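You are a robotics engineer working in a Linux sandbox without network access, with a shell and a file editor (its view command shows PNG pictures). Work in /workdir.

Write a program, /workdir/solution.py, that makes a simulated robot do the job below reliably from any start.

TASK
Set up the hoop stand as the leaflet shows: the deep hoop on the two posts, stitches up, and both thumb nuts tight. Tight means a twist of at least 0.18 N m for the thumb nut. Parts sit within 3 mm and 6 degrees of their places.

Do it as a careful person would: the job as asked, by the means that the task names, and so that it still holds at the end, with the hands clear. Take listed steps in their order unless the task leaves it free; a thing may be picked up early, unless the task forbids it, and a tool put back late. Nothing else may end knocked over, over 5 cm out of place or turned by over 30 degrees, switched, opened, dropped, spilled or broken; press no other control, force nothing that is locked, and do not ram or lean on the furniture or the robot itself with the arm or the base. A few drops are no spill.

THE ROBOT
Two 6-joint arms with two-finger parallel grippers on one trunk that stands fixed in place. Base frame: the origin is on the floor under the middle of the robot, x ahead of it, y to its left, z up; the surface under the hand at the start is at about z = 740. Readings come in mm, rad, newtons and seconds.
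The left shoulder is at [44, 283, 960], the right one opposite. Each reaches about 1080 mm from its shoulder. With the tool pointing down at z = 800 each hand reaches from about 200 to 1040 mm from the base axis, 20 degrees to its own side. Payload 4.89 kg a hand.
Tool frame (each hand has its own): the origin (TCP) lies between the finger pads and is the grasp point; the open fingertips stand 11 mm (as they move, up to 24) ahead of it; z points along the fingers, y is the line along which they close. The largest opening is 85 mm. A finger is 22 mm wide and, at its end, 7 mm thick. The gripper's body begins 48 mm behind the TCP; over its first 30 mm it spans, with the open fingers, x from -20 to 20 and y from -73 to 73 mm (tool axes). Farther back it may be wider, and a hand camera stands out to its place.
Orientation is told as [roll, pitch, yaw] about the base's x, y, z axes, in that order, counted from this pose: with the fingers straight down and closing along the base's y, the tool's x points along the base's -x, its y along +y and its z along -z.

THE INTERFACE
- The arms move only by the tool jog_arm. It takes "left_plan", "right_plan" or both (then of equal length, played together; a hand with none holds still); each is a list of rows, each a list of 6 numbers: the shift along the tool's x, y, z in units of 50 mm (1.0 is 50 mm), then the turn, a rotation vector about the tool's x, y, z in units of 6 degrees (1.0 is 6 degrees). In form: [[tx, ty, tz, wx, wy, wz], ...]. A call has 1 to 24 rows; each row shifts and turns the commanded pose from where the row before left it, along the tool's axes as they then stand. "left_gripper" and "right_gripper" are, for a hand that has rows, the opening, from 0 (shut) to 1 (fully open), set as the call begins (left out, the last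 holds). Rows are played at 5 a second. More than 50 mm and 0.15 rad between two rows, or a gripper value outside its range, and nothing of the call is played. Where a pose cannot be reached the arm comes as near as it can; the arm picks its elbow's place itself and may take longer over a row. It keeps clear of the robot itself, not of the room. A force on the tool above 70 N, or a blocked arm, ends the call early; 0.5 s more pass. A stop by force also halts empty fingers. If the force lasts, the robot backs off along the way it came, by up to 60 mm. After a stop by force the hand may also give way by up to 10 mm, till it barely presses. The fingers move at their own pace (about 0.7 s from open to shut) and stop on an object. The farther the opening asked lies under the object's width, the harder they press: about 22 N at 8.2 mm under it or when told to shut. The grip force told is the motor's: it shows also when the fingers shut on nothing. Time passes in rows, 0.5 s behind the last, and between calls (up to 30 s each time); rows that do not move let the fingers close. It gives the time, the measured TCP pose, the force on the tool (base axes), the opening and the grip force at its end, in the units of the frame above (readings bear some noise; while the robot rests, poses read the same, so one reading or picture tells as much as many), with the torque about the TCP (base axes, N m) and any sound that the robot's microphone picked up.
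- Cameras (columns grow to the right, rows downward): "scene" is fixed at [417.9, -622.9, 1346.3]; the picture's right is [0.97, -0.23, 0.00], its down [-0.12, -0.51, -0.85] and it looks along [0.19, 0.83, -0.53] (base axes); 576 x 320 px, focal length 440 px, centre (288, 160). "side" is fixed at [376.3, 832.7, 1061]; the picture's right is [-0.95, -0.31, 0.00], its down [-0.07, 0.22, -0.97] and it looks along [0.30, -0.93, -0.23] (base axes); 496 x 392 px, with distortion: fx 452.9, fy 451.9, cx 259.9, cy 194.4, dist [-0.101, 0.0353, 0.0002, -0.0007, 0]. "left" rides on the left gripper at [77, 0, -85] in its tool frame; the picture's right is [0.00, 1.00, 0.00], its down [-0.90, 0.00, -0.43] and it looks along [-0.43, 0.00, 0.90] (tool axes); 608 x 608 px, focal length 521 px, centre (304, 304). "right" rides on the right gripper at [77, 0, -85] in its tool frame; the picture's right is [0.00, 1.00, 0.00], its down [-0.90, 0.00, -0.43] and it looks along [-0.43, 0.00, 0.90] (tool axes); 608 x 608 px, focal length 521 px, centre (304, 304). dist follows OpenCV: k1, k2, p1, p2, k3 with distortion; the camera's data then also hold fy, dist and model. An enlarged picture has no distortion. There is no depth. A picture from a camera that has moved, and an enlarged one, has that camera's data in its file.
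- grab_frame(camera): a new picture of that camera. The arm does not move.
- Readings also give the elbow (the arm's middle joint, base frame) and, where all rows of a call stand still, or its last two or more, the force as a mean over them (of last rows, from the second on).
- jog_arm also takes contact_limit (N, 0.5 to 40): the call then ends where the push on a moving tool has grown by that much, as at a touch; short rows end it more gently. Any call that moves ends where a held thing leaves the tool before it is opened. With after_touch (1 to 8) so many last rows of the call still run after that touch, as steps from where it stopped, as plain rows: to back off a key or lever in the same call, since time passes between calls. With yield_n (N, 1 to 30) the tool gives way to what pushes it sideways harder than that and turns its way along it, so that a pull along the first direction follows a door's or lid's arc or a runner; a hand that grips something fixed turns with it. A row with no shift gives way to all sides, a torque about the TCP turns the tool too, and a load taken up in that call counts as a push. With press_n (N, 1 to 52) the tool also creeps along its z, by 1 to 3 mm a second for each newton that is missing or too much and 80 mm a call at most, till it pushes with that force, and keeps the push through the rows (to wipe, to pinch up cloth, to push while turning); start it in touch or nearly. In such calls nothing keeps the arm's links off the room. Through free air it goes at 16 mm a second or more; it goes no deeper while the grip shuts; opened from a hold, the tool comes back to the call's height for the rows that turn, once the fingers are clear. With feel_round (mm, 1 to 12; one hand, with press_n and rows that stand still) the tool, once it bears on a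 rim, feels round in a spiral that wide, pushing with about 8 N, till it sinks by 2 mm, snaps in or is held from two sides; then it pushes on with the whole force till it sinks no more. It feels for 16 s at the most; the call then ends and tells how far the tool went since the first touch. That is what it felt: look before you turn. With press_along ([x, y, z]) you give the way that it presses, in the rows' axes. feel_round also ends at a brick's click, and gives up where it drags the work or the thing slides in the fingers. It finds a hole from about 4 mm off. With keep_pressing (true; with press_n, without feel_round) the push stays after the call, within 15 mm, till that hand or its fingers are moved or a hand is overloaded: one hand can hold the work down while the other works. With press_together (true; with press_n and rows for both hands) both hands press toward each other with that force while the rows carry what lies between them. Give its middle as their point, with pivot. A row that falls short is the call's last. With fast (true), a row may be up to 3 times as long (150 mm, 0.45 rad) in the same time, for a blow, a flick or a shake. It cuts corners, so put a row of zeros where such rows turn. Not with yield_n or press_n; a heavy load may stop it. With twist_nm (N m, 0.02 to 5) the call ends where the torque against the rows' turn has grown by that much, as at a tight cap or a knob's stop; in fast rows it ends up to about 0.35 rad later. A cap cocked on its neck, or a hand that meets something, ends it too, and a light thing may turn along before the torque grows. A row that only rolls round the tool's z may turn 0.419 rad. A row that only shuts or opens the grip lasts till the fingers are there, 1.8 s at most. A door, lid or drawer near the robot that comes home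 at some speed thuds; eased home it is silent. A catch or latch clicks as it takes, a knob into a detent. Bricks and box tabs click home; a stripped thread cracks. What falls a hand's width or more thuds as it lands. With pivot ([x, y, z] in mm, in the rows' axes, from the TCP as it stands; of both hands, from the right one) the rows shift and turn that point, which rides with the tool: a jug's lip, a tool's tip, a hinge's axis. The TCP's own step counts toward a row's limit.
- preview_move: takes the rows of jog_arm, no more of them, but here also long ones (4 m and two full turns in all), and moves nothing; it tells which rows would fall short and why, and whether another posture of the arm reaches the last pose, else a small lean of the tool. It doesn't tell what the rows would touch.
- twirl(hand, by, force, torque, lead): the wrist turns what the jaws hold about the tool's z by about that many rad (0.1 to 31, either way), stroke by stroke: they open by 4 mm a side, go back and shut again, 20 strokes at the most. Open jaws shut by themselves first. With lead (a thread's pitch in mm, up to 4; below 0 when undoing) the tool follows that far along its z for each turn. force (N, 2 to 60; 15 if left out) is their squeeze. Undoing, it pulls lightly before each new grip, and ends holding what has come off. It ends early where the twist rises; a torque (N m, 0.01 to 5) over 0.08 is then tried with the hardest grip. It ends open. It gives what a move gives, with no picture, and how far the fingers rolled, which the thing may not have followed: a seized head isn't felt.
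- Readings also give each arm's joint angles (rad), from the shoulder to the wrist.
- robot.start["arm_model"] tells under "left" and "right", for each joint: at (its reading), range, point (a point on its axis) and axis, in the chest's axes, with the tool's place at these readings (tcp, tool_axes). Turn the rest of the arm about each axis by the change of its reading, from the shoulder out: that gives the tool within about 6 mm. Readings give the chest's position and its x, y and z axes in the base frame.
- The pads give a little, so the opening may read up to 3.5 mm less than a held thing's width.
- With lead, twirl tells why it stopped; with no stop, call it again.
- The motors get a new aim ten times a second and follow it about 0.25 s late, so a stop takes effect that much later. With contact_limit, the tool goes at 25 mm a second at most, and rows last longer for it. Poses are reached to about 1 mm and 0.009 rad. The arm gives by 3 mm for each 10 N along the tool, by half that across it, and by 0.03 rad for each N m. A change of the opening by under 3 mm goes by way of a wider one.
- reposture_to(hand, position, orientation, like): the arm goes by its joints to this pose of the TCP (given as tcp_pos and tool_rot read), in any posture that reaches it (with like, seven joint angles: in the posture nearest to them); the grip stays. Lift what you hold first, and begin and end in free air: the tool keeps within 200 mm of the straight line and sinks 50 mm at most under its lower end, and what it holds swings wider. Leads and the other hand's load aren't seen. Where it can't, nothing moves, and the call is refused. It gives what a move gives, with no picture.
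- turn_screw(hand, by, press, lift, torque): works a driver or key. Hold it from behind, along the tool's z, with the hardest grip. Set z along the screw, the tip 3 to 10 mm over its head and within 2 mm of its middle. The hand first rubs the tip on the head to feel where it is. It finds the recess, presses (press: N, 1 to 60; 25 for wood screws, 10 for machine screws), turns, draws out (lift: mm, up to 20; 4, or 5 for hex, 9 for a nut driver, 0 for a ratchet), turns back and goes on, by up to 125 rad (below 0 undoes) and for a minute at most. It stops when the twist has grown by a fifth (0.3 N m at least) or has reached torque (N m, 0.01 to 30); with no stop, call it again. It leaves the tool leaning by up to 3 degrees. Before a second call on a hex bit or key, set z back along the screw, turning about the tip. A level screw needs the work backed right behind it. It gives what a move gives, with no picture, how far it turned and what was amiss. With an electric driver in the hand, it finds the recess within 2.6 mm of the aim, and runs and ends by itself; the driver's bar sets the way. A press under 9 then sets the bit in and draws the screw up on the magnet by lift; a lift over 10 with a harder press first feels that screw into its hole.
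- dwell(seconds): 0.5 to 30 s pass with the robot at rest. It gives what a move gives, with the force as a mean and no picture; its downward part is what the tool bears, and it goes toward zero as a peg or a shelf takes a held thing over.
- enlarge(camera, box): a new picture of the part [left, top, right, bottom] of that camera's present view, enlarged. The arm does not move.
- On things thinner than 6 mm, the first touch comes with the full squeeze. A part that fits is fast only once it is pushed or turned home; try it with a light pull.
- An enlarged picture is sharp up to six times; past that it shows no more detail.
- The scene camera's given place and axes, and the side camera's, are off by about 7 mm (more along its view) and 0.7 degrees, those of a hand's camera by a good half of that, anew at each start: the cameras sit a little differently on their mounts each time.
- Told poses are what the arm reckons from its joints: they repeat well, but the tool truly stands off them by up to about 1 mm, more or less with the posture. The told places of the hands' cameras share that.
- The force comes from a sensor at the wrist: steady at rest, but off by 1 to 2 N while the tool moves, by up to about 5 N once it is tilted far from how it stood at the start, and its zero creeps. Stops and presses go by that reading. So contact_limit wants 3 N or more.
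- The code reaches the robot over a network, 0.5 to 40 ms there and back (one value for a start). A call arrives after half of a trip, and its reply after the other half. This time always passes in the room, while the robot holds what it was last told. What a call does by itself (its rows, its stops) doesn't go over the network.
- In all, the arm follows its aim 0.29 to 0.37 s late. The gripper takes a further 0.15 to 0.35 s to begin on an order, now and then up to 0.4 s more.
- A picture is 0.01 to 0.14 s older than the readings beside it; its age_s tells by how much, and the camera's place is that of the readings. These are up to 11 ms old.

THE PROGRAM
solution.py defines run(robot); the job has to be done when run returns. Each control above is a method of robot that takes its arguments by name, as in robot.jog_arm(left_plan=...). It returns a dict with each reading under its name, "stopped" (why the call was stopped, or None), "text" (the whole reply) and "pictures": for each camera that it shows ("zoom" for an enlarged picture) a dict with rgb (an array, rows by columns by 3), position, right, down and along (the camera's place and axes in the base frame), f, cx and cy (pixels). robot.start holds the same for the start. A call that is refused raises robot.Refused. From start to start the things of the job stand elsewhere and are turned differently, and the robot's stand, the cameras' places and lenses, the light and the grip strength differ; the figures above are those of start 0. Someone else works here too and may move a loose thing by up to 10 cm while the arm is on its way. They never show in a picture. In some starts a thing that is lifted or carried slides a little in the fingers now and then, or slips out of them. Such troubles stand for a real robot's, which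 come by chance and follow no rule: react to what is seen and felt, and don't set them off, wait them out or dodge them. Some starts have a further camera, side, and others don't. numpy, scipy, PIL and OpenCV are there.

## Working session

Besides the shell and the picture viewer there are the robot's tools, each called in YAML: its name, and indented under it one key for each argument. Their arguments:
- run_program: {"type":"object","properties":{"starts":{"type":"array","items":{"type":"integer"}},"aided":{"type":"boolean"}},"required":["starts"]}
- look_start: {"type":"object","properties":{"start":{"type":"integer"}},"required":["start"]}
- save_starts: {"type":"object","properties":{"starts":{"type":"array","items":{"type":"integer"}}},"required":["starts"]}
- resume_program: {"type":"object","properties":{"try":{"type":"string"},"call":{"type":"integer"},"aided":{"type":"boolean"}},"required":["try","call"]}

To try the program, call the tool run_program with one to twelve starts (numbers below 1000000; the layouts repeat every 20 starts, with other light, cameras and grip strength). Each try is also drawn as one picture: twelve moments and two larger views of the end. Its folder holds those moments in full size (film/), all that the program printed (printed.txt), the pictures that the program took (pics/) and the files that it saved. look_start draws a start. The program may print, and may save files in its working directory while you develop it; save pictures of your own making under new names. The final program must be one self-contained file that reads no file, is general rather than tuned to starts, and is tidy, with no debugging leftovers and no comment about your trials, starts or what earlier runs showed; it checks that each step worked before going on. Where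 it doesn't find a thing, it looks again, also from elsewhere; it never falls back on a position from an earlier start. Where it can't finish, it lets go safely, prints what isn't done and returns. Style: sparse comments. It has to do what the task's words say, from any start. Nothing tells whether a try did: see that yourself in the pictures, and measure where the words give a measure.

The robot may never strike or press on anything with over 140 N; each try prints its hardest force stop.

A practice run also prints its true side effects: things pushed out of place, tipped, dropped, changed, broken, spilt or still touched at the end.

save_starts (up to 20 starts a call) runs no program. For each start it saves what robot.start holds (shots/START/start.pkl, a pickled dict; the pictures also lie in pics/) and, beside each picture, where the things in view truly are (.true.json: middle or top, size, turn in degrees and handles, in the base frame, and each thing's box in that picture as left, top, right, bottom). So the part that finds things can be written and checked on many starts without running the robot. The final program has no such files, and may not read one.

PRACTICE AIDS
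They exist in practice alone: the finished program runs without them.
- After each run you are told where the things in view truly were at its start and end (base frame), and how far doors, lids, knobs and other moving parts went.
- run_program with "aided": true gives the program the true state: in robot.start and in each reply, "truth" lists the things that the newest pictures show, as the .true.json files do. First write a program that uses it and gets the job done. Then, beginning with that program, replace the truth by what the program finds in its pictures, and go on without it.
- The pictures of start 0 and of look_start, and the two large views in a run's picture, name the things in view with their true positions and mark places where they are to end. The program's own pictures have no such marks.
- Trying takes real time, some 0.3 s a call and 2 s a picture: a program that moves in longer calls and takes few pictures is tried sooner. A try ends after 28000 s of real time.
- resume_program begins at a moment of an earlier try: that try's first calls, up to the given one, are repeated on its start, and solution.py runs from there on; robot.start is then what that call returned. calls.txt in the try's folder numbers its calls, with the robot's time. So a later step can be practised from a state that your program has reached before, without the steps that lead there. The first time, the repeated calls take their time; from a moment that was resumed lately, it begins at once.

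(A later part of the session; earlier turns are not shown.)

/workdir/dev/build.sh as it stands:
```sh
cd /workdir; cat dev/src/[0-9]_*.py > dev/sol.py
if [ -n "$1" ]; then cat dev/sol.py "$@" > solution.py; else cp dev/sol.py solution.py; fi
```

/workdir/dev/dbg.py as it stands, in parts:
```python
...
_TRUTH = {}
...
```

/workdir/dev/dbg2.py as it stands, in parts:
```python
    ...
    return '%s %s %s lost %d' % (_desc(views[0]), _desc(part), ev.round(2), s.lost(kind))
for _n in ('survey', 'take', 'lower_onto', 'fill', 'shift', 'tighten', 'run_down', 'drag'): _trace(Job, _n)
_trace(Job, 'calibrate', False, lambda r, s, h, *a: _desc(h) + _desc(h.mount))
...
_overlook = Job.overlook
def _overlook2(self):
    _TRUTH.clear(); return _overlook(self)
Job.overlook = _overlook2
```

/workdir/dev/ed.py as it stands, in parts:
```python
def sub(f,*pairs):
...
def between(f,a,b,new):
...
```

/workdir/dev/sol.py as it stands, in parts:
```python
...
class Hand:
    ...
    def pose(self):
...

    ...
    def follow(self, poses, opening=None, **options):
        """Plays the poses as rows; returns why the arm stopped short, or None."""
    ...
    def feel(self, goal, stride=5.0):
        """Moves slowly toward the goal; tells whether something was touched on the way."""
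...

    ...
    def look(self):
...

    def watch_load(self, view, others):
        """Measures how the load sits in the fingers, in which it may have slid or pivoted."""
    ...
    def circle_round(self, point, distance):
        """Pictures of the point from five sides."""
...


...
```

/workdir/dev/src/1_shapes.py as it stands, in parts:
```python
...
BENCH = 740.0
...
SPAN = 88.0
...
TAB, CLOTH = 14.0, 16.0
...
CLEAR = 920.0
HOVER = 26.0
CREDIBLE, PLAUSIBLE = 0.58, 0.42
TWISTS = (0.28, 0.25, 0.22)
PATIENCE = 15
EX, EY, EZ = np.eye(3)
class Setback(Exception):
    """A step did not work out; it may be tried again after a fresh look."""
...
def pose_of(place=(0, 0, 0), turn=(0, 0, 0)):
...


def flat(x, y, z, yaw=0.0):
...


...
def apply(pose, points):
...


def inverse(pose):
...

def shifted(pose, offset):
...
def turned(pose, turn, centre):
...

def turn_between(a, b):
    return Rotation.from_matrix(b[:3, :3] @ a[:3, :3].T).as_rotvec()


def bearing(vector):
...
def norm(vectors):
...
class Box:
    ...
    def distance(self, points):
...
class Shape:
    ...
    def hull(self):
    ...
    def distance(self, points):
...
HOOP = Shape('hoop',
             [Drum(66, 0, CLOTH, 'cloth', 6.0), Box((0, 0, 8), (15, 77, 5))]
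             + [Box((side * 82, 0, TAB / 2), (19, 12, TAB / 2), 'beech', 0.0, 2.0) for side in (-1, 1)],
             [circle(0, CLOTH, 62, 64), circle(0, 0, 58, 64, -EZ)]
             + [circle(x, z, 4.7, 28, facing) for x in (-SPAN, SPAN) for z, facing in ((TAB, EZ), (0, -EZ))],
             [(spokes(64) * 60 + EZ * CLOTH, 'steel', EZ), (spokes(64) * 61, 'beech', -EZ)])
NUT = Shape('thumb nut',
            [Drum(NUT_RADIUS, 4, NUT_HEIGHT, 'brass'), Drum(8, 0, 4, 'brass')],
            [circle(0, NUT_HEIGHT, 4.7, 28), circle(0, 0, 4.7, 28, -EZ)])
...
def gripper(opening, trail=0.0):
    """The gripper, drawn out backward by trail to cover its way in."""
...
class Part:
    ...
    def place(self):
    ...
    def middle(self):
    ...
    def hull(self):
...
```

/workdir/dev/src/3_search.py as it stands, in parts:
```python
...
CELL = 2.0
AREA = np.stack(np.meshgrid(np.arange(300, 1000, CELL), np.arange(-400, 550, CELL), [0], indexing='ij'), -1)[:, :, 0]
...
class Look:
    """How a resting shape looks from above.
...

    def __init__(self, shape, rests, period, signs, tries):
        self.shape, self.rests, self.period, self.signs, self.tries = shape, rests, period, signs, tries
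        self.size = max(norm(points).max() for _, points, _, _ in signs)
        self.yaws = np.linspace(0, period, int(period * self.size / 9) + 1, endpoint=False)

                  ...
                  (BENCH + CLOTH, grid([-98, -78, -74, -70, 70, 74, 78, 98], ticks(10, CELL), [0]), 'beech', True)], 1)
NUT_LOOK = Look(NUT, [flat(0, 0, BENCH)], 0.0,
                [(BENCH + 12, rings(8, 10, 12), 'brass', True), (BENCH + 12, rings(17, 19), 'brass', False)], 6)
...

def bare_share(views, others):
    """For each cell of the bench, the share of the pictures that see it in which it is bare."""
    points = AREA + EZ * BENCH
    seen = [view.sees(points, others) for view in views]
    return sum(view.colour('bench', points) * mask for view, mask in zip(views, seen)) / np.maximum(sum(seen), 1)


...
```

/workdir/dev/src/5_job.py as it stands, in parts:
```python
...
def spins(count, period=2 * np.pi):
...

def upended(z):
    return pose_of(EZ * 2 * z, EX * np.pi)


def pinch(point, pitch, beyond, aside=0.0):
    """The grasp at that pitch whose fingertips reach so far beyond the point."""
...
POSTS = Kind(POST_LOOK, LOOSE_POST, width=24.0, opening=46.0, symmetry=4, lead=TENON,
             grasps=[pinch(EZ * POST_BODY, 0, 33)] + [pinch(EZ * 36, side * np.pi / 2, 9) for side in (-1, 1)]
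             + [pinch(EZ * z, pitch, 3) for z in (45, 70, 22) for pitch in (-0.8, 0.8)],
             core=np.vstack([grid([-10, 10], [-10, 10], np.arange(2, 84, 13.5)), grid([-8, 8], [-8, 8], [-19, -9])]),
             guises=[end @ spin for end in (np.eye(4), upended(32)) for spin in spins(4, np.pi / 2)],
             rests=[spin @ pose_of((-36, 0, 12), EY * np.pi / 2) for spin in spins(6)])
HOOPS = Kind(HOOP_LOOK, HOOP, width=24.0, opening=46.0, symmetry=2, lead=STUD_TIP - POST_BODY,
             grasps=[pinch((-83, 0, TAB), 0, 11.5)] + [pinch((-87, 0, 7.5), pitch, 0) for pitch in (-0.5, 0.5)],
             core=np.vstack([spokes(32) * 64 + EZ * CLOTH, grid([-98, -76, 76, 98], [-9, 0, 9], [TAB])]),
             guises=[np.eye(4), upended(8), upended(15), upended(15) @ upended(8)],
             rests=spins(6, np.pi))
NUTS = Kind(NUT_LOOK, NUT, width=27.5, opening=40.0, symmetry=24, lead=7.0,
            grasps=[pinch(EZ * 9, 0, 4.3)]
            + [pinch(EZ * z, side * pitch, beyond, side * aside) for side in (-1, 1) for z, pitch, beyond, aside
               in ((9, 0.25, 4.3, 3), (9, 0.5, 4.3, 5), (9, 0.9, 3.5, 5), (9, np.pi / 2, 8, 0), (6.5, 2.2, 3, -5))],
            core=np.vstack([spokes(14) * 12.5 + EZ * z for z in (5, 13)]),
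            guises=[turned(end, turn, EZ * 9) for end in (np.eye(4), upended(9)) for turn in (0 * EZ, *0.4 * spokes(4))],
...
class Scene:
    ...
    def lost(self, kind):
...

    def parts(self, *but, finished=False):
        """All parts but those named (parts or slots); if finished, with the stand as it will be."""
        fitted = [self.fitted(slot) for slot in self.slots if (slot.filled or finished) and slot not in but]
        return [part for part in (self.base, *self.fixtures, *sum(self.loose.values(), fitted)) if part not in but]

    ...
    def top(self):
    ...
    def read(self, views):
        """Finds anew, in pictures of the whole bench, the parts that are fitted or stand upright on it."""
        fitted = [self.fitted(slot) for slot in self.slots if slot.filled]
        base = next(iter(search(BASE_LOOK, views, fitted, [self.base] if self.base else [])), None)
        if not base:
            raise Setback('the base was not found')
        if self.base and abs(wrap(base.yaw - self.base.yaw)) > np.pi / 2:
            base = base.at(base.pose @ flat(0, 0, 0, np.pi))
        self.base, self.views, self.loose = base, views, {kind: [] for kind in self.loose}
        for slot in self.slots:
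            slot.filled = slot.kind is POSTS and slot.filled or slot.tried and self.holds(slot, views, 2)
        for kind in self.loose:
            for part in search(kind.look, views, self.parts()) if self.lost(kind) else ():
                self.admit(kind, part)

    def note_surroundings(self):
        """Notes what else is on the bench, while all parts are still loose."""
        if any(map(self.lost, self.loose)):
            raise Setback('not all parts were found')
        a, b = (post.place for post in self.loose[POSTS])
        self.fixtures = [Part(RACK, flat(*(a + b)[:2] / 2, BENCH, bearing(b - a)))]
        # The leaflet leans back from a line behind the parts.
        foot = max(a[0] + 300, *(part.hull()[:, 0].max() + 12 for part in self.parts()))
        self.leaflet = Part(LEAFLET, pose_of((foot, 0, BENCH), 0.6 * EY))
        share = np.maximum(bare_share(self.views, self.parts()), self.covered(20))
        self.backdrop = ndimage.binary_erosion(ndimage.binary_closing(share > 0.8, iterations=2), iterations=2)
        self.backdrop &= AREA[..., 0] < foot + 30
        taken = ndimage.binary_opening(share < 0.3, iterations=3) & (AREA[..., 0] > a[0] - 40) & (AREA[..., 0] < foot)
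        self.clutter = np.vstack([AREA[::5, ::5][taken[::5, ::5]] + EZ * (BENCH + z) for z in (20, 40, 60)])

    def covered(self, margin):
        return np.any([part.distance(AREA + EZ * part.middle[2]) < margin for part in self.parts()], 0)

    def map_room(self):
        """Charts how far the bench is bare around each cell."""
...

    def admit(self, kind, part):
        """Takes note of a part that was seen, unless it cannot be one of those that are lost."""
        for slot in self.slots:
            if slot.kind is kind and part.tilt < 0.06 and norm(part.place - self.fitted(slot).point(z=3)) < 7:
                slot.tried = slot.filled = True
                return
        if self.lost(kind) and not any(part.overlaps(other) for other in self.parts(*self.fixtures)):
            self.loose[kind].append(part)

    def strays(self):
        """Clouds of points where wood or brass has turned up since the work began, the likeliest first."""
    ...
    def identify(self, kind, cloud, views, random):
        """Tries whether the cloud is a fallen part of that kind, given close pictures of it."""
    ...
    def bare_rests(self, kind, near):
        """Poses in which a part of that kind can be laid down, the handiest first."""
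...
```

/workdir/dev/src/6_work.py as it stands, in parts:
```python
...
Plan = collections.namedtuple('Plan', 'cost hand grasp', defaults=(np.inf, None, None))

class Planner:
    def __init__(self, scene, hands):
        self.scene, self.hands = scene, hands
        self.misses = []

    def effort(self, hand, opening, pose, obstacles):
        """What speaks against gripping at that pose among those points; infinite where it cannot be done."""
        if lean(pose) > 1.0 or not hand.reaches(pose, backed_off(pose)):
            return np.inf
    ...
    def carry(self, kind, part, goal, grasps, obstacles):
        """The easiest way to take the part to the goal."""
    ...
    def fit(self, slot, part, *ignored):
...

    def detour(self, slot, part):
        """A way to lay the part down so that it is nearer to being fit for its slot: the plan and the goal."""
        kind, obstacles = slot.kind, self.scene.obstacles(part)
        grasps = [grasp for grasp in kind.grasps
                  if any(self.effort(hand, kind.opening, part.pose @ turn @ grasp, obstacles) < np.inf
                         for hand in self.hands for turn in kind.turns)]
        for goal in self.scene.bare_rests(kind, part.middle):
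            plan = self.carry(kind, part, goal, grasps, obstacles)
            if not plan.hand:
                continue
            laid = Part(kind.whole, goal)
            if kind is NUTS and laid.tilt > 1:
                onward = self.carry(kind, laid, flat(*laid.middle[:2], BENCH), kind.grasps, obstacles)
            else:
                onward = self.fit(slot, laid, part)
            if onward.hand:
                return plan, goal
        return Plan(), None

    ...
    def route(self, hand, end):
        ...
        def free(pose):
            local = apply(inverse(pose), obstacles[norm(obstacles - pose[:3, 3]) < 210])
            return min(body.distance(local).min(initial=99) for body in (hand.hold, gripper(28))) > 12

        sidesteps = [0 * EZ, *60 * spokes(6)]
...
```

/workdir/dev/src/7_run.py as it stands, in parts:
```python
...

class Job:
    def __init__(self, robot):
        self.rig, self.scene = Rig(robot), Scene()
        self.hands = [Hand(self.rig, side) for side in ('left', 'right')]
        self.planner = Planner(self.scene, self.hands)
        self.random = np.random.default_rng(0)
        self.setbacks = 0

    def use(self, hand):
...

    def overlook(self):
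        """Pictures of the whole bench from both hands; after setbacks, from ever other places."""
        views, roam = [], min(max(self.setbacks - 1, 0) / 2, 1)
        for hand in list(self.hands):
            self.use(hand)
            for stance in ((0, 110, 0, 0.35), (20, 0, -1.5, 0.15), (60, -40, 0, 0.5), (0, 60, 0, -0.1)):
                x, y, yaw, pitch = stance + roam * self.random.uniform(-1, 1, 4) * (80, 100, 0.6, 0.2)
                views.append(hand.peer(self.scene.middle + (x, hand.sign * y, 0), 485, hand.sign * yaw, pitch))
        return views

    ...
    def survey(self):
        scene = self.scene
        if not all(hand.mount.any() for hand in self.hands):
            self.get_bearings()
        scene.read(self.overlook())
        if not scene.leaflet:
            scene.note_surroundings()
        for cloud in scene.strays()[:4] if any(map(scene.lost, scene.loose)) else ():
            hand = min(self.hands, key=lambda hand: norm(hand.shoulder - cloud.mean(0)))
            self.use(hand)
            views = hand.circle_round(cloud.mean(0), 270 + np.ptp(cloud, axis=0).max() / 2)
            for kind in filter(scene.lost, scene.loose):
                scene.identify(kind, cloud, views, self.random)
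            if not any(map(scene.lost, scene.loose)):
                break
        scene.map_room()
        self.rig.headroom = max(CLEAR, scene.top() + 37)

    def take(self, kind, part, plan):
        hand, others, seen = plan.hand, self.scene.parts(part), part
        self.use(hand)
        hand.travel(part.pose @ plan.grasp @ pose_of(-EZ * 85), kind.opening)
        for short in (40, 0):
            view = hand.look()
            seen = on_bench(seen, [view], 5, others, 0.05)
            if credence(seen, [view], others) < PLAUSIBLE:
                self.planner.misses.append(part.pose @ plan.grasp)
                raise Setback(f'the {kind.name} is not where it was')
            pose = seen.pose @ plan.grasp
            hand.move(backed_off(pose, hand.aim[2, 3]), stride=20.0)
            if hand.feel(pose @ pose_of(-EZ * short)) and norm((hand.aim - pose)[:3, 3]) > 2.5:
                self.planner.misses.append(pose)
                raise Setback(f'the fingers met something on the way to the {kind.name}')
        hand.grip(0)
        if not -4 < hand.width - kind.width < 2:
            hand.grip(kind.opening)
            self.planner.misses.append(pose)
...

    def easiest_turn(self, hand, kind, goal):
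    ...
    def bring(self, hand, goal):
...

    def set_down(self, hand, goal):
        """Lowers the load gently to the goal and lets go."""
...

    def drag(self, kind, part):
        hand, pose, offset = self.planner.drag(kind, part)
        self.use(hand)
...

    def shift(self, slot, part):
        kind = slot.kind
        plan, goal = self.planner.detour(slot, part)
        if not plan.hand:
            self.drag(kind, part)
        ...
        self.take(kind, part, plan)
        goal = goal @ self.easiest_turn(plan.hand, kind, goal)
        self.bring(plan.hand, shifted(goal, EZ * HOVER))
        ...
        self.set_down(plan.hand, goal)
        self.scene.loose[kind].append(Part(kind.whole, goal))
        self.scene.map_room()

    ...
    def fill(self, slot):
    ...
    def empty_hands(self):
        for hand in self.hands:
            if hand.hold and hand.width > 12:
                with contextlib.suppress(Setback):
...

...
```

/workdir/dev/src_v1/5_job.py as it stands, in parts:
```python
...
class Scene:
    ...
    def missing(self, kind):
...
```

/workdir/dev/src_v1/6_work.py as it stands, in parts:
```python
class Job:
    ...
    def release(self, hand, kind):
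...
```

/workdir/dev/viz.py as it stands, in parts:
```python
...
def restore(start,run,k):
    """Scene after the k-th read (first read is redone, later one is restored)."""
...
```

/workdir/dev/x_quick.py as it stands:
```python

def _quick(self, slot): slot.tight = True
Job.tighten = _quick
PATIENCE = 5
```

```bash
cd /workdir/dev; export OMP_NUM_THREADS=1; cat > /tmp/e.py <<'E'
import sys; sys.path.insert(0,'.')
from ed import *
sub('1_shapes.py','''def turn_between(a, b):''','''def upended(z):
    return pose_of(EZ * 2 * z, EX * np.pi)


def turn_between(a, b):''','HOVER = 26.0\n','HOVER = 26.0\nSTEEP = 1.36\n')
sub('3_search.py','NUT_LOOK = Look(NUT, [flat(0, 0, BENCH)], 0.0,','NUT_LOOK = Look(NUT, [flat(0, 0, BENCH), flat(0, 0, BENCH) @ upended(7)], 0.0,')
sub('5_job.py','''def upended(z):
    return pose_of(EZ * 2 * z, EX * np.pi)
''','''def propped(pose, angle=STEEP):
    """The hoop's pose, raised by that angle about the end of one tab."""
    return pose @ turned(np.eye(4), EY * angle, EX * 101)
''','''             grasps=[pinch((-83, 0, TAB), 0, 11.5)] + [pinch((-87, 0, 7.5), pitch, 0) for pitch in (-0.5, 0.5)],
''','''             grasps=[side @ pinch((x, 0, 7.5), pitch, beyond) for side in (np.eye(4), upended(7))
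                     for x, pitch, beyond in ((-83, 0, 5), (-87, -0.5, 0), (-87, 0.5, 0), (-80, -2.34, 0))],
''','rests=spins(6, np.pi))','rests=spins(12) + [spin @ upended(8) for spin in spins(6, np.pi)])',
"[self.base] if self.base else [])), None)","[self.base] if self.base else [])), self.base)",
'''    def parts(self, *but''','''    def missing(self):
        return [kind for kind in self.loose if self.lost(kind)]

    def parts(self, *but''','if any(map(self.lost, self.loose)):','if self.missing():')
between('6_work.py','    def detour(','    def drag(','''    def lay(self, kind, part, goal, grasps, obstacles):
        """Like carry, but a hoop that has to be turned over is first stood on one tab."""
        return self.carry(kind, part, propped(goal) if turns_over(part, goal) else goal, grasps, obstacles)

    def detour(self, slot, part):
        """A way to lay the part down so that it is nearer to being fit for its slot: the plan and the goal."""
        kind, obstacles = slot.kind, self.scene.obstacles(part)
        grasps = [grasp for grasp in kind.grasps
                  if any(self.effort(hand, kind.opening, part.pose @ turn @ grasp, obstacles) < np.inf
                         for hand in self.hands for turn in kind.turns)]
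        for goal in self.scene.bare_rests(kind, part.middle):
            plan = self.lay(kind, part, goal, grasps, obstacles)
            if not plan.hand:
                continue
            laid = Part(kind.whole, goal)
            if kind is POSTS or laid.tilt < 1:
                onward = [self.fit(slot, laid, part)]
            else:
                onward = (self.lay(kind, laid, flat(*laid.middle[:2], BENCH) @ spin, kind.grasps, obstacles)
                          for spin in spins(1 if kind is NUTS else 6))
            if any(step.hand for step in onward):
                return plan, goal
        return Plan(), None

''')
sub('6_work.py','''class Planner:''','''def turns_over(part, goal):
    return part.shape is HOOP and part.pose[2, 2] < 0 < goal[2, 2]


class Planner:''','''            return min(body.distance(local).min(initial=99) for body in (hand.hold, gripper(28))) > 12
''','''            gaps = [body.distance(local).min(initial=99) for body in (hand.hold, gripper(28))]
            return min(*gaps, apply(pose, hand.hold.hull())[:, 2].min() - BENCH) > 12
''')
between('7_run.py','class Job:','    def __init__','''# Each stance is the place looked at (from the middle of the work), and the tool's yaw and pitch.
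NEAR = ((0, 110, 0, 0.35), (20, 0, -1.5, 0.15), (60, -40, 0, 0.5), (0, 60, 0, -0.1))
WIDE = ((150, 120, -1.0, 0.4), (140, 280, 0, 0.3), (-100, 280, 0, 0.4), (0, 330, -1.5, 0.3))


class Job:
''')
sub('7_run.py','def overlook(self):','def overlook(self, stances=NEAR):','''"""Pictures of the whole bench from''','''"""Pictures of the bench from''',
'for stance in ((0, 110, 0, 0.35), (20, 0, -1.5, 0.15), (60, -40, 0, 0.5), (0, 60, 0, -0.1)):','for stance in stances:')
between('7_run.py','        for cloud in scene.strays()[:4]','    def take(','''        if scene.missing():
            self.look_for_fallen()
        if scene.missing():
            scene.views += self.overlook(WIDE)
            self.look_for_fallen()
        scene.map_room()
        self.rig.headroom = max(CLEAR, scene.top() + 37)

    def look_for_fallen(self):
        scene = self.scene
        for cloud in scene.strays()[:2]:
            if scene.missing():
                hand = min(self.hands, key=lambda hand: norm(hand.shoulder - cloud.mean(0)))
                self.use(hand)
                self.rig.headroom = max(self.rig.headroom, cloud[:, 2].max() + 20)
                views = hand.circle_round(cloud.mean(0), 270 + np.ptp(cloud, axis=0).max() / 2)
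                scene.visited.append(cloud.mean(0))
                for kind in scene.missing():
                    scene.identify(kind, cloud, views, self.random)

''')
between('7_run.py','    def drag(self, kind, part):','        hand, pose, offset','''    def turn_over(self, hand, goal):
        """Stands the hoop on its far tab and lays it down from there, letting it pivot in the fingers."""
        grasp, hinge = inverse(hand.hold.pose), np.array([-SPAN, 0, TAB / 2])
        hand.feel(shifted(propped(goal), -EZ * 2) @ grasp, 2.0)
        if hand.follow([propped(goal, STEEP * (1 - share)) @ turned(grasp, EY * 2 * share, hinge)
                        for share in np.linspace(0, 0.95, 48)]):
            raise Setback('the hoop could not be laid down')
        hand.feel(shifted(hand.aim, -EZ * 14), 2.0)
        hand.release()

    def drag(self, kind, part):
''')
between('7_run.py','        goal = goal @ self.easiest_turn(plan.hand, kind, goal)','        self.scene.loose[kind].append','''        if turns_over(part, goal):
            self.hover(plan.hand, propped(goal))
            self.turn_over(plan.hand, goal)
        else:
            goal = goal @ self.easiest_turn(plan.hand, kind, goal)
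            self.hover(plan.hand, goal)
            self.set_down(plan.hand, goal)
''')
sub('7_run.py','''    def set_down(self''','''    def hover(self, hand, goal):
        self.bring(hand, shifted(goal, EZ * HOVER))
        hand.watch_load(hand.look(), self.scene.parts())

    def set_down(self''','if hand.hold and hand.width > 12:','if hand.hold and hand.width > 4:')
s=open('dbg2.py').read().replace("def _overlook2(self):\n    _TRUTH.clear(); return _overlook(self)","def _overlook2(self, *a):\n    _TRUTH.clear(); return _overlook(self, *a)").replace("'run_down',","'run_down', 'turn_over',");open('dbg2.py','w').write(s)
E
python3 /tmp/e.py; cat > x_flip.py <<'E'

_work = Job.work
def _work2(self):
    if not getattr(self, 'flipped', 0):
        self.flipped = 1; sc = self.scene
        if int(abs(self.hands[0].mount[0]) * 1e6) % 3:
            self.fill(sc.slots[0]); self.fill(sc.slots[1])
        keep = HOOP.patches, globals()['PLAUSIBLE']
        HOOP.patches = (); globals()['PLAUSIBLE'] = 0.05
        part = sc.loose[HOOPS][0]; part.pose = part.pose @ upended(7)
        try: self.shift(sc.hoop_slot, part)
        finally: HOOP.patches, globals()['PLAUSIBLE'] = keep
        raise Setback('flipped on purpose')
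    _work(self)
Job.work = _work2
E
sh build.sh dev/dbg.py dev/dbg2.py dev/x_quick.py dev/x_flip.py; cat > t14.py <<'E'
from viz import *
import warnings;warnings.simplefilter('ignore')
for arg in sys.argv[1:]:
    st,run=map(int,arg.split(':'));sc,pl,L,last=restore(st,run,0);t=time.time();sc.read(sc.views);print(st,'nuts',[round(p.tilt,2) for p in sc.loose[NUTS]],sc.missing(),'%.0fs'%(time.time()-t),end=' ')
    sc.map_room();sc.loose[POSTS]=[];sc.slots[0].filled=sc.slots[1].filled=True
    h=sc.loose[HOOPS][0];h.pose=h.pose@upended(8)
    for _ in range(2):
        t=time.time();plan,goal=pl.detour(sc.hoop_slot,h)
        print(h.place.round(),plan.hand and (plan.hand.side,round(plan.cost),goal[:3,3].round().tolist(),goal[2,2].round().item(),round(bearing(goal[:3,0]),1).item()),'%.0fs'%(time.time()-t),end=' ')
        if not plan.hand or goal[2,2]>0: break
        h.pose=goal
    print()
E
(python3 t14.py 7:15 8:15 9:16 10:16 > /tmp/a.txt & python3 t14.py 11:16 12:16 13:17 14:17 > /tmp/b.txt; wait); cat /tmp/a.txt /tmp/b.txt
```

```text
7 nuts [np.float64(0.0), np.float64(0.0)] [] 21s [639.00 143.00 756.00] ('right', 49, [717.0, 14.0, 740.0], 1.0, 0.0) 0s 
8 nuts [np.float64(0.0), np.float64(0.0)] [] 25s [626.00 160.00 756.00] None 0s 
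9 nuts [np.float64(0.0), np.float64(0.0)] [] 24s [561.00 216.00 756.00] ('right', 52, [453.0, 325.0, 740.0], 1.0, 0.5) 0s 
10 nuts [np.float64(0.0), np.float64(0.0)] [] 28s [655.00 147.00 756.00] ('right', 49, [562.0, -133.0, 740.0], 1.0, 1.6) 0s 
11 nuts [np.float64(0.0), np.float64(0.0)] [] 22s [635.00 252.00 755.00] ('left', 12, [516.0, 340.0, 756.0], -1.0, 0.5) 0s [516.00 340.00 756.00] ('left', 49, [516.0, 340.0, 740.0], 1.0, 0.5) 0s 
12 nuts [np.float64(0.0), np.float64(0.0)] [] 23s [707.00 255.00 756.00] ('left', 13, [782.0, 95.0, 756.0], -1.0, 1.6) 2s [782.00  95.00 756.00] ('right', 49, [782.0, 95.0, 740.0], 1.0, 1.0) 0s 
13 nuts [np.float64(0.0), np.float64(0.0)] [] 24s [620.00 170.00 756.00] None 0s 
14 nuts [np.float64(0.0), np.float64(0.0)] [] 29s [760.00 212.00 756.00] ('left', 14, [778.0, -83.0, 756.0], -1.0, 0.5) 0s [778.00 -83.00 756.00] ('right', 49, [778.0, -83.0, 740.0], 1.0, 0.5) 0s 
```

```bash
cd /workdir/dev; export OMP_NUM_THREADS=1; cat > /tmp/e.py <<'E'
import sys; sys.path.insert(0,'.')
from ed import *
between('5_job.py','    def covered(','    def admit(','''    def map_room(self, *lifted):
        """Charts how far the bench is bare around each cell, once those parts are lifted."""
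        bare = (bare_share(self.views, self.parts()) > 0.4) | footprint(lifted, 20) & self.backdrop
        bare &= ~footprint(self.parts(*lifted), 1) & (AREA[..., 0] < self.leaflet.place[0])
        self.room = ndimage.distance_transform_edt(bare) * CELL

''')
sub('5_job.py','self.covered(20))','footprint(self.parts(), 20))')
sub('3_search.py','def bare_share(','''def footprint(parts, margin):
    return np.any([part.distance(AREA + EZ * part.middle[2]) < margin for part in parts], 0)


def bare_share(''')
sub('7_run.py','''        plan, goal = self.planner.detour(slot, part)
''','''        self.scene.map_room(part)
        plan, goal = self.planner.detour(slot, part)
''')
E
python3 /tmp/e.py; sh build.sh dev/dbg.py dev/dbg2.py dev/x_quick.py dev/x_flip.py; sed -i 's/t=time.time();plan,goal/sc.map_room(h);t=time.time();plan,goal/; s/sc.read(sc.views);//' t14.py
(python3 t14.py 7:15 8:15 9:16 10:16 > /tmp/a.txt & python3 t14.py 11:16 12:16 13:17 14:17 > /tmp/b.txt; wait); cat /tmp/a.txt /tmp/b.txt | sed 's/nuts.*\[\] 0s//'
```

```text
7  [639.00 143.00 756.00] ('right', 51, [637.0, 154.0, 740.0], 1.0, 0.0) 0s 
8  [626.00 160.00 756.00] ('right', 51, [620.0, 190.0, 740.0], 1.0, 0.0) 0s 
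9  [561.00 216.00 756.00] ('left', 11, [553.0, 225.0, 756.0], -1.0, 0.0) 6s [553.00 225.00 756.00] ('right', 50, [533.0, 245.0, 740.0], 1.0, 1.6) 0s 
10  [655.00 147.00 756.00] ('right', 52, [642.0, 147.0, 740.0], 1.0, 2.6) 0s 
11  [635.00 252.00 755.00] ('left', 11, [636.0, 260.0, 756.0], -1.0, 0.5) 5s [636.00 260.00 756.00] ('left', 50, [636.0, 260.0, 740.0], 1.0, 1.6) 0s 
12  [707.00 255.00 756.00] ('left', 12, [702.0, 295.0, 756.0], -1.0, 0.0) 5s [702.00 295.00 756.00] ('right', 53, [702.0, 315.0, 740.0], 1.0, 0.0) 0s 
13  [620.00 170.00 756.00] ('right', 50, [623.0, 182.0, 740.0], 1.0, 0.5) 0s 
14  [760.00 212.00 756.00] ('left', 12, [758.0, 217.0, 756.0], -1.0, 0.5) 5s [758.00 217.00 756.00] ('left', 50, [758.0, 217.0, 740.0], 1.0, 1.6) 0s 
```

run_program:
  starts: [15,16,17,18]
  aided: true

```text
start 15: the program ran to its end; ended at 546 s after 252 calls; force stops 0; side effects: none; picture: runs/018_start15/film.png
truly, at the start (base frame, mm): hoop stand base middle [694.0, 3.0, 755.0], turned -106.0 degrees; square post middle [475.0, 68.0, 803.0], turned -90.0 degrees; square post middle [475.0, 12.0, 803.0], turned -90.0 degrees; deep embroidery hoop middle [600.0, 210.0, 748.0], turned 0.0 degrees; thumb nut middle [546.0, -37.0, 747.0], turned 19.0 degrees; thumb nut middle [523.0, -109.0, 747.0], turned -74.0 degrees; notched arm middle [590.0, -219.0, 750.0], turned -180.0 degrees; notched arm middle [590.0, -277.0, 750.0], turned 180.0 degrees; bearing ring middle [465.0, -360.0, 745.0], turned -90.0 degrees; swift foot middle [635.0, -445.0, 789.0], turned -90.0 degrees; skein swift leaflet middle [884.0, -425.0, 873.0], turned -90.0 degrees; red tape gun middle [614.0, 402.0, 769.0], turned 10.0 degrees; hoop stand leaflet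 middle [884.0, 70.0, 873.0], turned -90.0 degrees
truly, at the end (base frame, mm): hoop stand base middle [694.0, 3.0, 755.0], turned -106.0 degrees; square post middle [670.0, -82.0, 813.0], turned -108.0 degrees; square post middle [718.0, 88.0, 813.0], turned -108.0 degrees; deep embroidery hoop middle [699.0, 2.0, 863.0], turned -106.0 degrees; thumb nut middle [718.0, 88.0, 883.0], turned -74.0 degrees; thumb nut middle [670.0, -82.0, 883.0], turned -151.0 degrees; swift knob middle [465.0, -503.0, 752.0], turned -90.0 degrees; swift peg middle [485.0, -625.0, 786.0], turned -90.0 degrees; bearing ring middle [465.0, -430.0, 745.0], turned -90.0 degrees; swift peg middle [535.0, -625.0, 786.0], turned -90.0 degrees; bearing ring middle [465.0, -360.0, 745.0], turned -90.0 degrees; brown carton right bottom flap middle [490.0, 580.0, 744.0], turned to -0.0 degrees (shut 90.0, open 0.0); brown carton back bottom flap middle [486.0, 610.0, 751.0], turned to 0.0 degrees (shut 90.0, open 0.0); swift peg middle [585.0, -625.0, 786.0], turned -90.0 degrees; brown carton right wall middle [570.0, 580.0, 744.0], turned to 2.0 degrees (shut 90.0, open 0.0); brown carton back wall middle [570.0, 610.0, 751.0], turned to 178.0 degrees (shut 90.0, open 0.0)
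truly, parts that move: brown carton right bottom flap turns from 90 (shut) to 0 (open) degrees: -0 at the start, -0 to -0 on the way, -0 at the end; brown carton back bottom flap turns from 90 (shut) to 0 (open) degrees: 0 at the start, 0 to 0 on the way, 0 at the end; brown carton right wall turns from 90 (shut) to 0 (open) degrees: 2 at the start, 2 to 2 on the way, 2 at the end; brown carton back wall turns from 90 (shut) to 0 (open) degrees: 178 at the start, 178 to 178 on the way, 178 at the end; brown carton back top flap turns from 90 (shut) to 0 (open) degrees: 0 at the start, 0 to 0 on the way, 0 at the end; brown carton front bottom flap turns from 90 (shut) to 0 (open) degrees: 0 at the start, 0 to 0 on the way, 0 at the end; brown carton left bottom flap turns from 90 (shut) to 0 (open) degrees: 0 at the start, 0 to 0 on the way, 0 at the end; brown carton left wall turns from 90 (shut) to 0 (open) degrees: 2 at the start, 2 to 2 on the way, 2 at the end
Setback: flipped on purpose.
The hoop stand is set up.

start 16: the program ran to its end; ended at 621 s after 284 calls; force stops 0; side effects: none; picture: runs/018_start16/film.png
truly, at the start (base frame, mm): hoop stand base middle [724.0, -74.0, 755.0], turned -78.0 degrees; square post middle [525.0, 18.0, 803.0], turned -90.0 degrees; square post middle [525.0, -38.0, 803.0], turned -90.0 degrees; deep embroidery hoop middle [604.0, 173.0, 748.0], turned 0.0 degrees; thumb nut middle [598.0, -79.0, 747.0], turned 53.0 degrees; thumb nut middle [620.0, 1.0, 747.0], turned 0.0 degrees; notched arm middle [640.0, -327.0, 750.0], turned -180.0 degrees; notched arm middle [640.0, -269.0, 750.0], turned -180.0 degrees; bearing ring middle [515.0, -410.0, 745.0], turned -90.0 degrees; swift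 foot middle [685.0, -495.0, 789.0], turned -90.0 degrees; bearing ring middle [515.0, -480.0, 745.0], turned -90.0 degrees; swift knob middle [515.0, -553.0, 752.0], turned -90.0 degrees; red tape gun middle [664.0, 352.0, 769.0], turned 10.0 degrees; hoop stand leaflet middle [915.0, 19.0, 873.0], turned -88.0 degrees; swift peg middle [585.0, -675.0, 786.0], turned -90.0 degrees; swift peg middle [635.0, -675.0, 786.0], turned -90.0 degrees
truly, at the end (base frame, mm): hoop stand base middle [724.0, -74.0, 755.0], turned -78.0 degrees; square post middle [706.0, 12.0, 813.0], turned -80.0 degrees; square post middle [742.0, -160.0, 813.0], turned 99.0 degrees; deep embroidery hoop middle [729.0, -73.0, 863.0], turned -79.0 degrees; thumb nut middle [742.0, -160.0, 883.0], turned -92.0 degrees; thumb nut middle [706.0, 12.0, 883.0], turned -5.0 degrees; bearing ring middle [515.0, -480.0, 745.0], turned -90.0 degrees; swift knob middle [515.0, -553.0, 752.0], turned -90.0 degrees; bearing ring middle [515.0, -410.0, 745.0], turned -90.0 degrees; brown carton back bottom flap middle [536.0, 560.0, 751.0], turned to 0.0 degrees (shut 90.0, open 0.0); brown carton right bottom flap middle [540.0, 530.0, 744.0], turned to -0.0 degrees (shut 90.0, open 0.0); swift peg middle [535.0, -675.0, 786.0], turned -90.0 degrees; swift peg middle [585.0, -675.0, 786.0], turned -90.0 degrees; brown carton back wall middle [620.0, 560.0, 751.0], turned to 178.0 degrees (shut 90.0, open 0.0); swift peg middle [635.0, -675.0, 786.0], turned -90.0 degrees; swift foot middle [685.0, -495.0, 789.0], turned -90.0 degrees
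truly, parts that move: brown carton back bottom flap turns from 90 (shut) to 0 (open) degrees: 0 at the start, 0 to 0 on the way, 0 at the end; brown carton right bottom flap turns from 90 (shut) to 0 (open) degrees: -0 at the start, -0 to -0 on the way, -0 at the end; brown carton back wall turns from 90 (shut) to 0 (open) degrees: 178 at the start, 178 to 178 on the way, 178 at the end; brown carton front bottom flap turns from 90 (shut) to 0 (open) degrees: 0 at the start, 0 to 0 on the way, 0 at the end; brown carton left bottom flap turns from 90 (shut) to 0 (open) degrees: 0 at the start, 0 to 0 on the way, 0 at the end; brown carton back top flap turns from 90 (shut) to 0 (open) degrees: 0 at the start, 0 to 0 on the way, 0 at the end; brown carton left wall turns from 90 (shut) to 0 (open) degrees: 2 at the start, 2 to 2 on the way, 2 at the end
Setback: the left hand was stopped in row 1 (left hand): the held thing left the tool; the commanded pose is now the measured one.
Setback: the thumb nut is not where it was.
The hoop stand is set up.

start 17: the program ran to its end; ended at 682 s after 298 calls; force stops 0; side effects: none; picture: runs/018_start17/film.png
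truly, at the start (base frame, mm): hoop stand base middle [787.0, -60.0, 755.0], turned -102.0 degrees; square post middle [575.0, 18.0, 803.0], turned -90.0 degrees; square post middle [575.0, -38.0, 803.0], turned -90.0 degrees; deep embroidery hoop middle [583.0, 151.0, 748.0], turned -3.0 degrees; thumb nut middle [664.0, -21.0, 747.0], turned 110.0 degrees; thumb nut middle [660.0, -158.0, 747.0], turned -130.0 degrees; red tape gun middle [714.0, 352.0, 769.0], turned 10.0 degrees; brown carton right wall middle [670.0, 530.0, 744.0], turned to 2.0 degrees (shut 90.0, open 0.0); notched arm middle [690.0, -269.0, 750.0], turned -180.0 degrees; brown carton right bottom flap middle [590.0, 530.0, 744.0], turned to -0.0 degrees (shut 90.0, open 0.0); bearing ring middle [565.0, -410.0, 745.0], turned -90.0 degrees; notched arm middle [690.0, -327.0, 750.0], turned 180.0 degrees; brown carton right top flap middle [750.0, 530.0, 744.0], turned to -0.0 degrees (shut 90.0, open 0.0); brown carton back wall middle [670.0, 560.0, 751.0], turned to 178.0 degrees (shut 90.0, open 0.0); brown carton back bottom flap middle [586.0, 560.0, 751.0], turned to 0.0 degrees (shut 90.0, open 0.0); brown carton back top flap middle [754.0, 560.0, 751.0], turned to 0.0 degrees (shut 90.0, open 0.0)
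truly, at the end (base frame, mm): hoop stand base middle [787.0, -60.0, 755.0], turned -102.0 degrees; square post middle [805.0, 26.0, 813.0], turned -103.0 degrees; square post middle [769.0, -146.0, 813.0], turned 76.0 degrees; deep embroidery hoop middle [782.0, -60.0, 863.0], turned 79.0 degrees; thumb nut middle [805.0, 26.0, 883.0], turned 116.0 degrees; thumb nut middle [769.0, -146.0, 883.0], turned -102.0 degrees; bearing ring middle [565.0, -480.0, 745.0], turned -90.0 degrees; swift knob middle [565.0, -553.0, 752.0], turned -90.0 degrees; bearing ring middle [565.0, -410.0, 745.0], turned -90.0 degrees; swift peg middle [585.0, -675.0, 786.0], turned -90.0 degrees; swift peg middle [635.0, -675.0, 786.0], turned -90.0 degrees; swift peg middle [685.0, -675.0, 786.0], turned -90.0 degrees; swift foot middle [735.0, -495.0, 789.0], turned -90.0 degrees; notched arm middle [690.0, -327.0, 750.0], turned 180.0 degrees; red tape gun middle [714.0, 352.0, 769.0], turned 10.0 degrees; swift peg middle [735.0, -675.0, 786.0], turned -90.0 degrees
truly, parts that move: brown carton right wall turns from 90 (shut) to 0 (open) degrees: 2 at the start, 2 to 2 on the way, 2 at the end; brown carton right bottom flap turns from 90 (shut) to 0 (open) degrees: -0 at the start, -0 to -0 on the way, -0 at the end; brown carton right top flap turns from 90 (shut) to 0 (open) degrees: -0 at the start, -0 to -0 on the way, -0 at the end; brown carton back wall turns from 90 (shut) to 0 (open) degrees: 178 at the start, 178 to 178 on the way, 178 at the end; brown carton back bottom flap turns from 90 (shut) to 0 (open) degrees: 0 at the start, 0 to 0 on the way, 0 at the end; brown carton back top flap turns from 90 (shut) to 0 (open) degrees: 0 at the start, 0 to 0 on the way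, 0 at the end
Setback: flipped on purpose.
Setback: the right hand was stopped in row 20 (right hand): the held thing left the tool; the commanded pose is now the measured one.
The hoop stand is set up.

start 18: the program ran to its end; ended at 615 s after 295 calls; force stops 0; side effects: none; picture: runs/018_start18/film.png
truly, at the start (base frame, mm): hoop stand base middle [645.0, -17.0, 755.0], turned 175.0 degrees; square post middle [475.0, 118.0, 803.0], turned -90.0 degrees; square post middle [475.0, 62.0, 803.0], turned -90.0 degrees; deep embroidery hoop middle [614.0, 272.0, 748.0], turned 0.0 degrees; thumb nut middle [654.0, 127.0, 747.0], turned -139.0 degrees; thumb nut middle [446.0, 268.0, 747.0], turned 121.0 degrees; red tape gun middle [614.0, 452.0, 769.0], turned 10.0 degrees; notched arm middle [590.0, -169.0, 750.0], turned -180.0 degrees; notched arm middle [590.0, -227.0, 750.0], turned -180.0 degrees; swift foot middle [635.0, -395.0, 789.0], turned -90.0 degrees; brown carton right top flap middle [650.0, 630.0, 744.0], turned to -0.0 degrees (shut 90.0, open 0.0); bearing ring middle [465.0, -310.0, 745.0], turned -90.0 degrees; skein swift leaflet middle [884.0, -375.0, 873.0], turned -90.0 degrees; brown carton back top flap middle [654.0, 660.0, 751.0], turned to 0.0 degrees (shut 90.0, open 0.0); brown carton right wall middle [570.0, 630.0, 744.0], turned to 2.0 degrees (shut 90.0, open 0.0); brown carton back wall middle [570.0, 660.0, 751.0], turned to 178.0 degrees (shut 90.0, open 0.0)
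truly, at the end (base frame, mm): hoop stand base middle [645.0, -17.0, 755.0], turned 175.0 degrees; square post middle [732.0, -25.0, 813.0], turned -6.0 degrees; square post middle [557.0, -10.0, 813.0], turned -97.0 degrees; deep embroidery hoop middle [645.0, -12.0, 863.0], turned -5.0 degrees; thumb nut middle [557.0, -10.0, 883.0], turned 123.0 degrees; thumb nut middle [732.0, -25.0, 883.0], turned -34.0 degrees; swift peg middle [485.0, -575.0, 786.0], turned -90.0 degrees; swift peg middle [535.0, -575.0, 786.0], turned -90.0 degrees; swift knob middle [465.0, -453.0, 752.0], turned -90.0 degrees; swift peg middle [585.0, -575.0, 786.0], turned -90.0 degrees; bearing ring middle [465.0, -380.0, 745.0], turned -90.0 degrees; swift peg middle [635.0, -575.0, 786.0], turned -90.0 degrees; brown carton right bottom flap middle [490.0, 630.0, 744.0], turned to -0.0 degrees (shut 90.0, open 0.0); bearing ring middle [465.0, -310.0, 745.0], turned -90.0 degrees; red tape gun middle [614.0, 452.0, 769.0], turned 10.0 degrees; brown carton back bottom flap middle [486.0, 660.0, 751.0], turned to 0.0 degrees (shut 90.0, open 0.0)
truly, parts that move: brown carton right top flap turns from 90 (shut) to 0 (open) degrees: -0 at the start, -0 to -0 on the way, -0 at the end; brown carton back top flap turns from 90 (shut) to 0 (open) degrees: 0 at the start, 0 to 0 on the way, 0 at the end; brown carton right wall turns from 90 (shut) to 0 (open) degrees: 2 at the start, 2 to 2 on the way, 2 at the end; brown carton back wall turns from 90 (shut) to 0 (open) degrees: 178 at the start, 178 to 178 on the way, 178 at the end; brown carton right bottom flap turns from 90 (shut) to 0 (open) degrees: -0 at the start, -0 to -0 on the way, -0 at the end; brown carton back bottom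 flap turns from 90 (shut) to 0 (open) degrees: 0 at the start, 0 to 0 on the way, 0 at the end; brown carton front bottom flap turns from 90 (shut) to 0 (open) degrees: 0 at the start, 0 to 0 on the way, 0 at the end
Setback: flipped on purpose.
Setback: the left hand was stopped in row 20 (left hand): the held thing left the tool; the commanded pose is now the measured one.
The hoop stand is set up.
```

```bash
cd /workdir; for s in 15 16 17 18; do echo == $s; dev/lg 018_start$s 150 | grep -v 'take  post'; done; for s in 15 17; do awk '/^> turn_over/{c=7} c-->0' runs/018_start$s/log.txt | sed -e 's/; the commanded.*//' -e 's/, /,/g' -e "s/{'left_mean.*//" | cut -c1-200; done
```

```text
== 15
< read 00000 TRUE  (28 s)
< detour ((12.240,left,[-83,-0,-11.9] z[0,0,1]),[598.2,222.5,756])  (5 s)
> take  hoop h[600,205.5,753.7] r[-3.142,-0,-0] (12.240,left,[-83,-0,-11.9] z[0,0,1])
< read 11000 TRUE  (18 s)
> take  hoop h[597,222.5,739.7] (12.008,left,[-83,0,25.9])
> take  thumb nut t[522.7,-109.8,739.9] (7.825,right,[0,0,28.1])
> take  thumb nut t[545.5,-37,739.9] (6.775,right,[0,0,28.1])
< read 11111 TRUE  (9 s)
== 16
< read 00000 TRUE  (29 s)
< detour ((12.852,left,[-83,-0,-11.9] z[0,0,1]),[609.3,159.8,756])  (6 s)
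> take  hoop h[604.1,167.7,753.9] r[-3.142,-0,0.002] (12.852,left,[-83,-0,-11.9] z[0,0,1])
!! shift the left hand was stopped in row 1 (left hand): the held thing left the tool
< read 00000 TRUE  (28 s)
< detour ((7.873,right,[0,0,28.1]),[589.3,-120.2,740] z[0,0,1])  (5 s)
> take  thumb nut t[598.2,-79.2,740] (7.873,right,[0,0,28.1])
> take  hoop h[602.3,166.8,740] (11.871,left,[-83,0,25.9])
> take  thumb nut t[589.3,-120.2,740] (8.890,right,[0,0,28.1])
!! take the thumb nut is not where it was v58 t[593.6,-122.5,740] [ 0.  0.  0. nan]
< read 11100 TRUE  (11 s)
> take  thumb nut t[573.7,-184.7,740] (8.612,right,[0,0,28.1])
> take  thumb nut t[619.4,0.5,740] (8.207,right,[0,0,28.1])
< read 11111 TRUE  (9 s)
== 17
< read 00000 TRUE  (27 s)
< detour ((13.755,left,[83,-0,-11.9] z[-0,-0,1]),[625.7,159.2,756])  (7 s)
> take  hoop h[581.7,145.8,753.7] r[3.142,0,3.084] (13.755,left,[83,-0,-11.9] z[-0,-0,1])
< read 11000 TRUE  (19 s)
< detour ((8.117,right,[0,0,28.1]),[665.7,-0.8,740] z[0,0,1])  (5 s)
> take  thumb nut t[663.6,-21.7,740] (8.117,right,[0,0,28.1])
> take  hoop h[625.6,157.3,739.7] (13.007,left,[83,-0,25.9])
> take  thumb nut t[659.5,-159.1,740] (8.740,right,[0,0,28.1])
!! lower_onto the right hand was stopped in row 20 (right hand): the held thing left the tool
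< read 11100 TRUE  (12 s)
> take  thumb nut t[727.7,-220,740] (9.185,right,[0,0,28.1])
> take  thumb nut t[666.3,-2.7,740] (8.493,right,[0,0,28.1])
< read 11111 TRUE  (10 s)
== 18
< read 00000 TRUE  (29 s)
< detour ((10.939,left,[-83,-0,-11.9] z[0,0,1]),[612.3,255.2,756])  (5 s)
> take  hoop h[613.4,267.7,753.6] r[-3.142,-0,-0.009] (10.939,left,[-83,-0,-11.9] z[0,0,1])
< read 00000 TRUE  (28 s)
> take  hoop h[611.3,254,739.8] (11.761,left,[-83,0,25.9])
> take  thumb nut t[445.7,269.2,739.9] (5.443,left,[0,0,28.1])
!! lower_onto the left hand was stopped in row 20 (left hand): the held thing left the tool
< read 11100 TRUE  (11 s)
> take  thumb nut t[580.7,130.8,740] (6.374,left,[0,0,28.1])
> take  thumb nut t[654,127,739.9] (8.001,left,[0,0,28.1])
< read 11111 TRUE  (9 s)
```

```bash
cd /workdir; for r in 018_start16 018_start17 018_start18 017_start13; do echo == $r; grep -B3 '^  #.*held thing left' runs/$r/log.txt | sed -e 's/; the commanded.*//' -e 's/, /,/g' -e "s/{'left_mean.*//" -e 's/ T \[[^]]*\]//' -e 's/< route .* \[\[/route [[/' | cut -c1-190; done; grep -c 'held thing left' runs/*/printed.txt | grep -v ':0' | tr '\n' ' '
```

```text
== 018_start16
  #65 jog_arm l 3 {'left_gripper': 0.0} t 175.8 [522.2,166.6,765.1] [-0.004,0.0,0.0] F [0.1,-0.1,0.7] w 24.0 33.8  
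route [[522.0,167.0,806.0],[522.0,167.0,806.0],[526.0,160.0,794.0],[526.0,160.0,794.0]] 
  #66 jog_arm l 3 {} t 177.0 [521.6,166.9,805.3] [-0.004,-0.002,0.0] F [0.7,-0.3,0.3] w 0.0 1.8  
  #67 jog_arm l 1 {} t 177.9 [523.9,163.0,798.6] [-0.004,0.0,0.0] F [0.5,0.1,-0.2] w 0.0 27.1 STOP stopped in row 1 (left hand): the held thing left the tool
== 018_start17
route [[660.0,-159.0,833.0],[600.0,-159.0,833.0],[769.0,-147.0,930.0],[769.0,-147.0,930.0]] 
  #205 jog_arm r 5 {} t 487.3 [661.2,-160.5,833.1] [-0.002,0.002,0.263] F [-0.4,1.2,-1.6] w 26.4 35.6  
  #206 jog_arm r 4 {} t 488.8 [601.1,-160.4,832.6] [-0.002,0.0,0.265] F [0.4,0.6,-1.5] w 26.4 35.8  
  #207 jog_arm r 24 {} t 493.2 [736.2,-150.1,910.2] [0.004,0.004,1.147] F [0.2,1.4,-0.9] w 0.0 28.2 STOP stopped in row 20 (right hand): the held thing left the tool
== 018_start18
> lower_onto  left thumb nut-1
route [[446.0,269.0,808.0],[446.0,269.0,808.0],[733.0,-25.0,960.0],[733.0,-25.0,930.0]] 
  #194 jog_arm l 3 {} t 413.1 [446.5,269.2,807.3] [0.003,0.003,-0.004] F [0.2,1.4,0.2] w 28.0 26.2  
  #195 jog_arm l 24 {} t 417.5 [643.4,65.8,910.8] [0.0,0.005,-0.061] F [-0.2,0.4,1.9] w 0.0 19.2 STOP stopped in row 20 (left hand): the held thing left the tool
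== 017_start13
  #122 jog_arm r 3 {'right_gripper': 0.0} t 266.3 [552.4,-91.4,767.2] [0.004,0.005,0.257] F [0.4,0.6,-0.1] w 28.1 25.8  
route [[554.0,-91.0,808.0],[554.0,-91.0,808.0],[523.0,-158.0,794.0],[523.0,-158.0,794.0]] 
  #123 jog_arm r 3 {} t 268.1 [553.0,-91.1,806.8] [0.004,0.004,0.257] F [0.0,0.2,-0.4] w 0.0 20.9  
  #124 jog_arm r 24 {} t 268.9 [552.9,-91.0,806.7] [0.004,0.005,0.257] F [0.3,0.3,-0.4] w 0.0 20.8 STOP stopped in row 2 (right hand): the held thing left the tool
--
  #206 jog_arm r 3 {'right_gripper': 0.0} t 456.3 [467.6,-111.5,769.4] [0.002,0.002,0.258] F [0.1,0.7,0.3] w 27.7 25.4  
> lower_onto  right thumb nut-1
route [[467.0,-111.0,833.0],[467.0,-111.0,833.0],[645.0,-145.0,930.0],[645.0,-145.0,930.0]] 
  #207 jog_arm r 5 {} t 459.2 [467.5,-111.4,834.3] [0.002,0.002,0.258] F [0.7,0.8,-0.3] w 0.0 20.6 STOP stopped in row 5 (right hand): the held thing left the tool
runs/014_start2/printed.txt:4 runs/016_start12/printed.txt:2 runs/017_start13/printed.txt:2 runs/018_start16/printed.txt:1 runs/018_start17/printed.txt:1 runs/018_start18/printed.txt:1 
```

```bash
cd /workdir; for f in runs/01[01]_*; do n=$(cat $f/*.txt | grep -c '^  #.*left the tool'); m=$(wc -l < $f/calls.txt); printf "%s:%s/%s " ${f#runs/01?_start} $n $m; done; echo; grep -h -m3 -A2 "gripper': 0.0}" runs/011_start16/log.txt | sed -e 's/, /,/g' -e "s/{'left_mean.*//" -e 's/ T \[[^]]*\]//' | cut -c1-150
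```

```text
0:0/44 10:0/44 2:0/44 3:0/44 4:0/44 5:0/44 6:0/45 7:0/44 8:0/44 9:0/44 11:0/44 12:0/44 13:0/44 14:0/47 15:0/44 16:0/44 17:0/44 18:0/45 19:0/44 
```

```bash
cd /workdir/dev; sed -i 's/upended(7)/upended(8)/' x_flip.py; python3 - <<'E'
s=open('x_flip.py').read()
s=s.replace("        try: self.shift(sc.hoop_slot, part)\n","        try:\n            for _ in range(2):\n                if sc.loose[HOOPS][0].tilt > 1: self.shift(sc.hoop_slot, sc.loose[HOOPS][0])\n")
open('x_flip.py','w').write(s)
E
sh build.sh dev/dbg.py dev/dbg2.py dev/x_quick.py dev/x_flip.py
```

```text
(no output)
```

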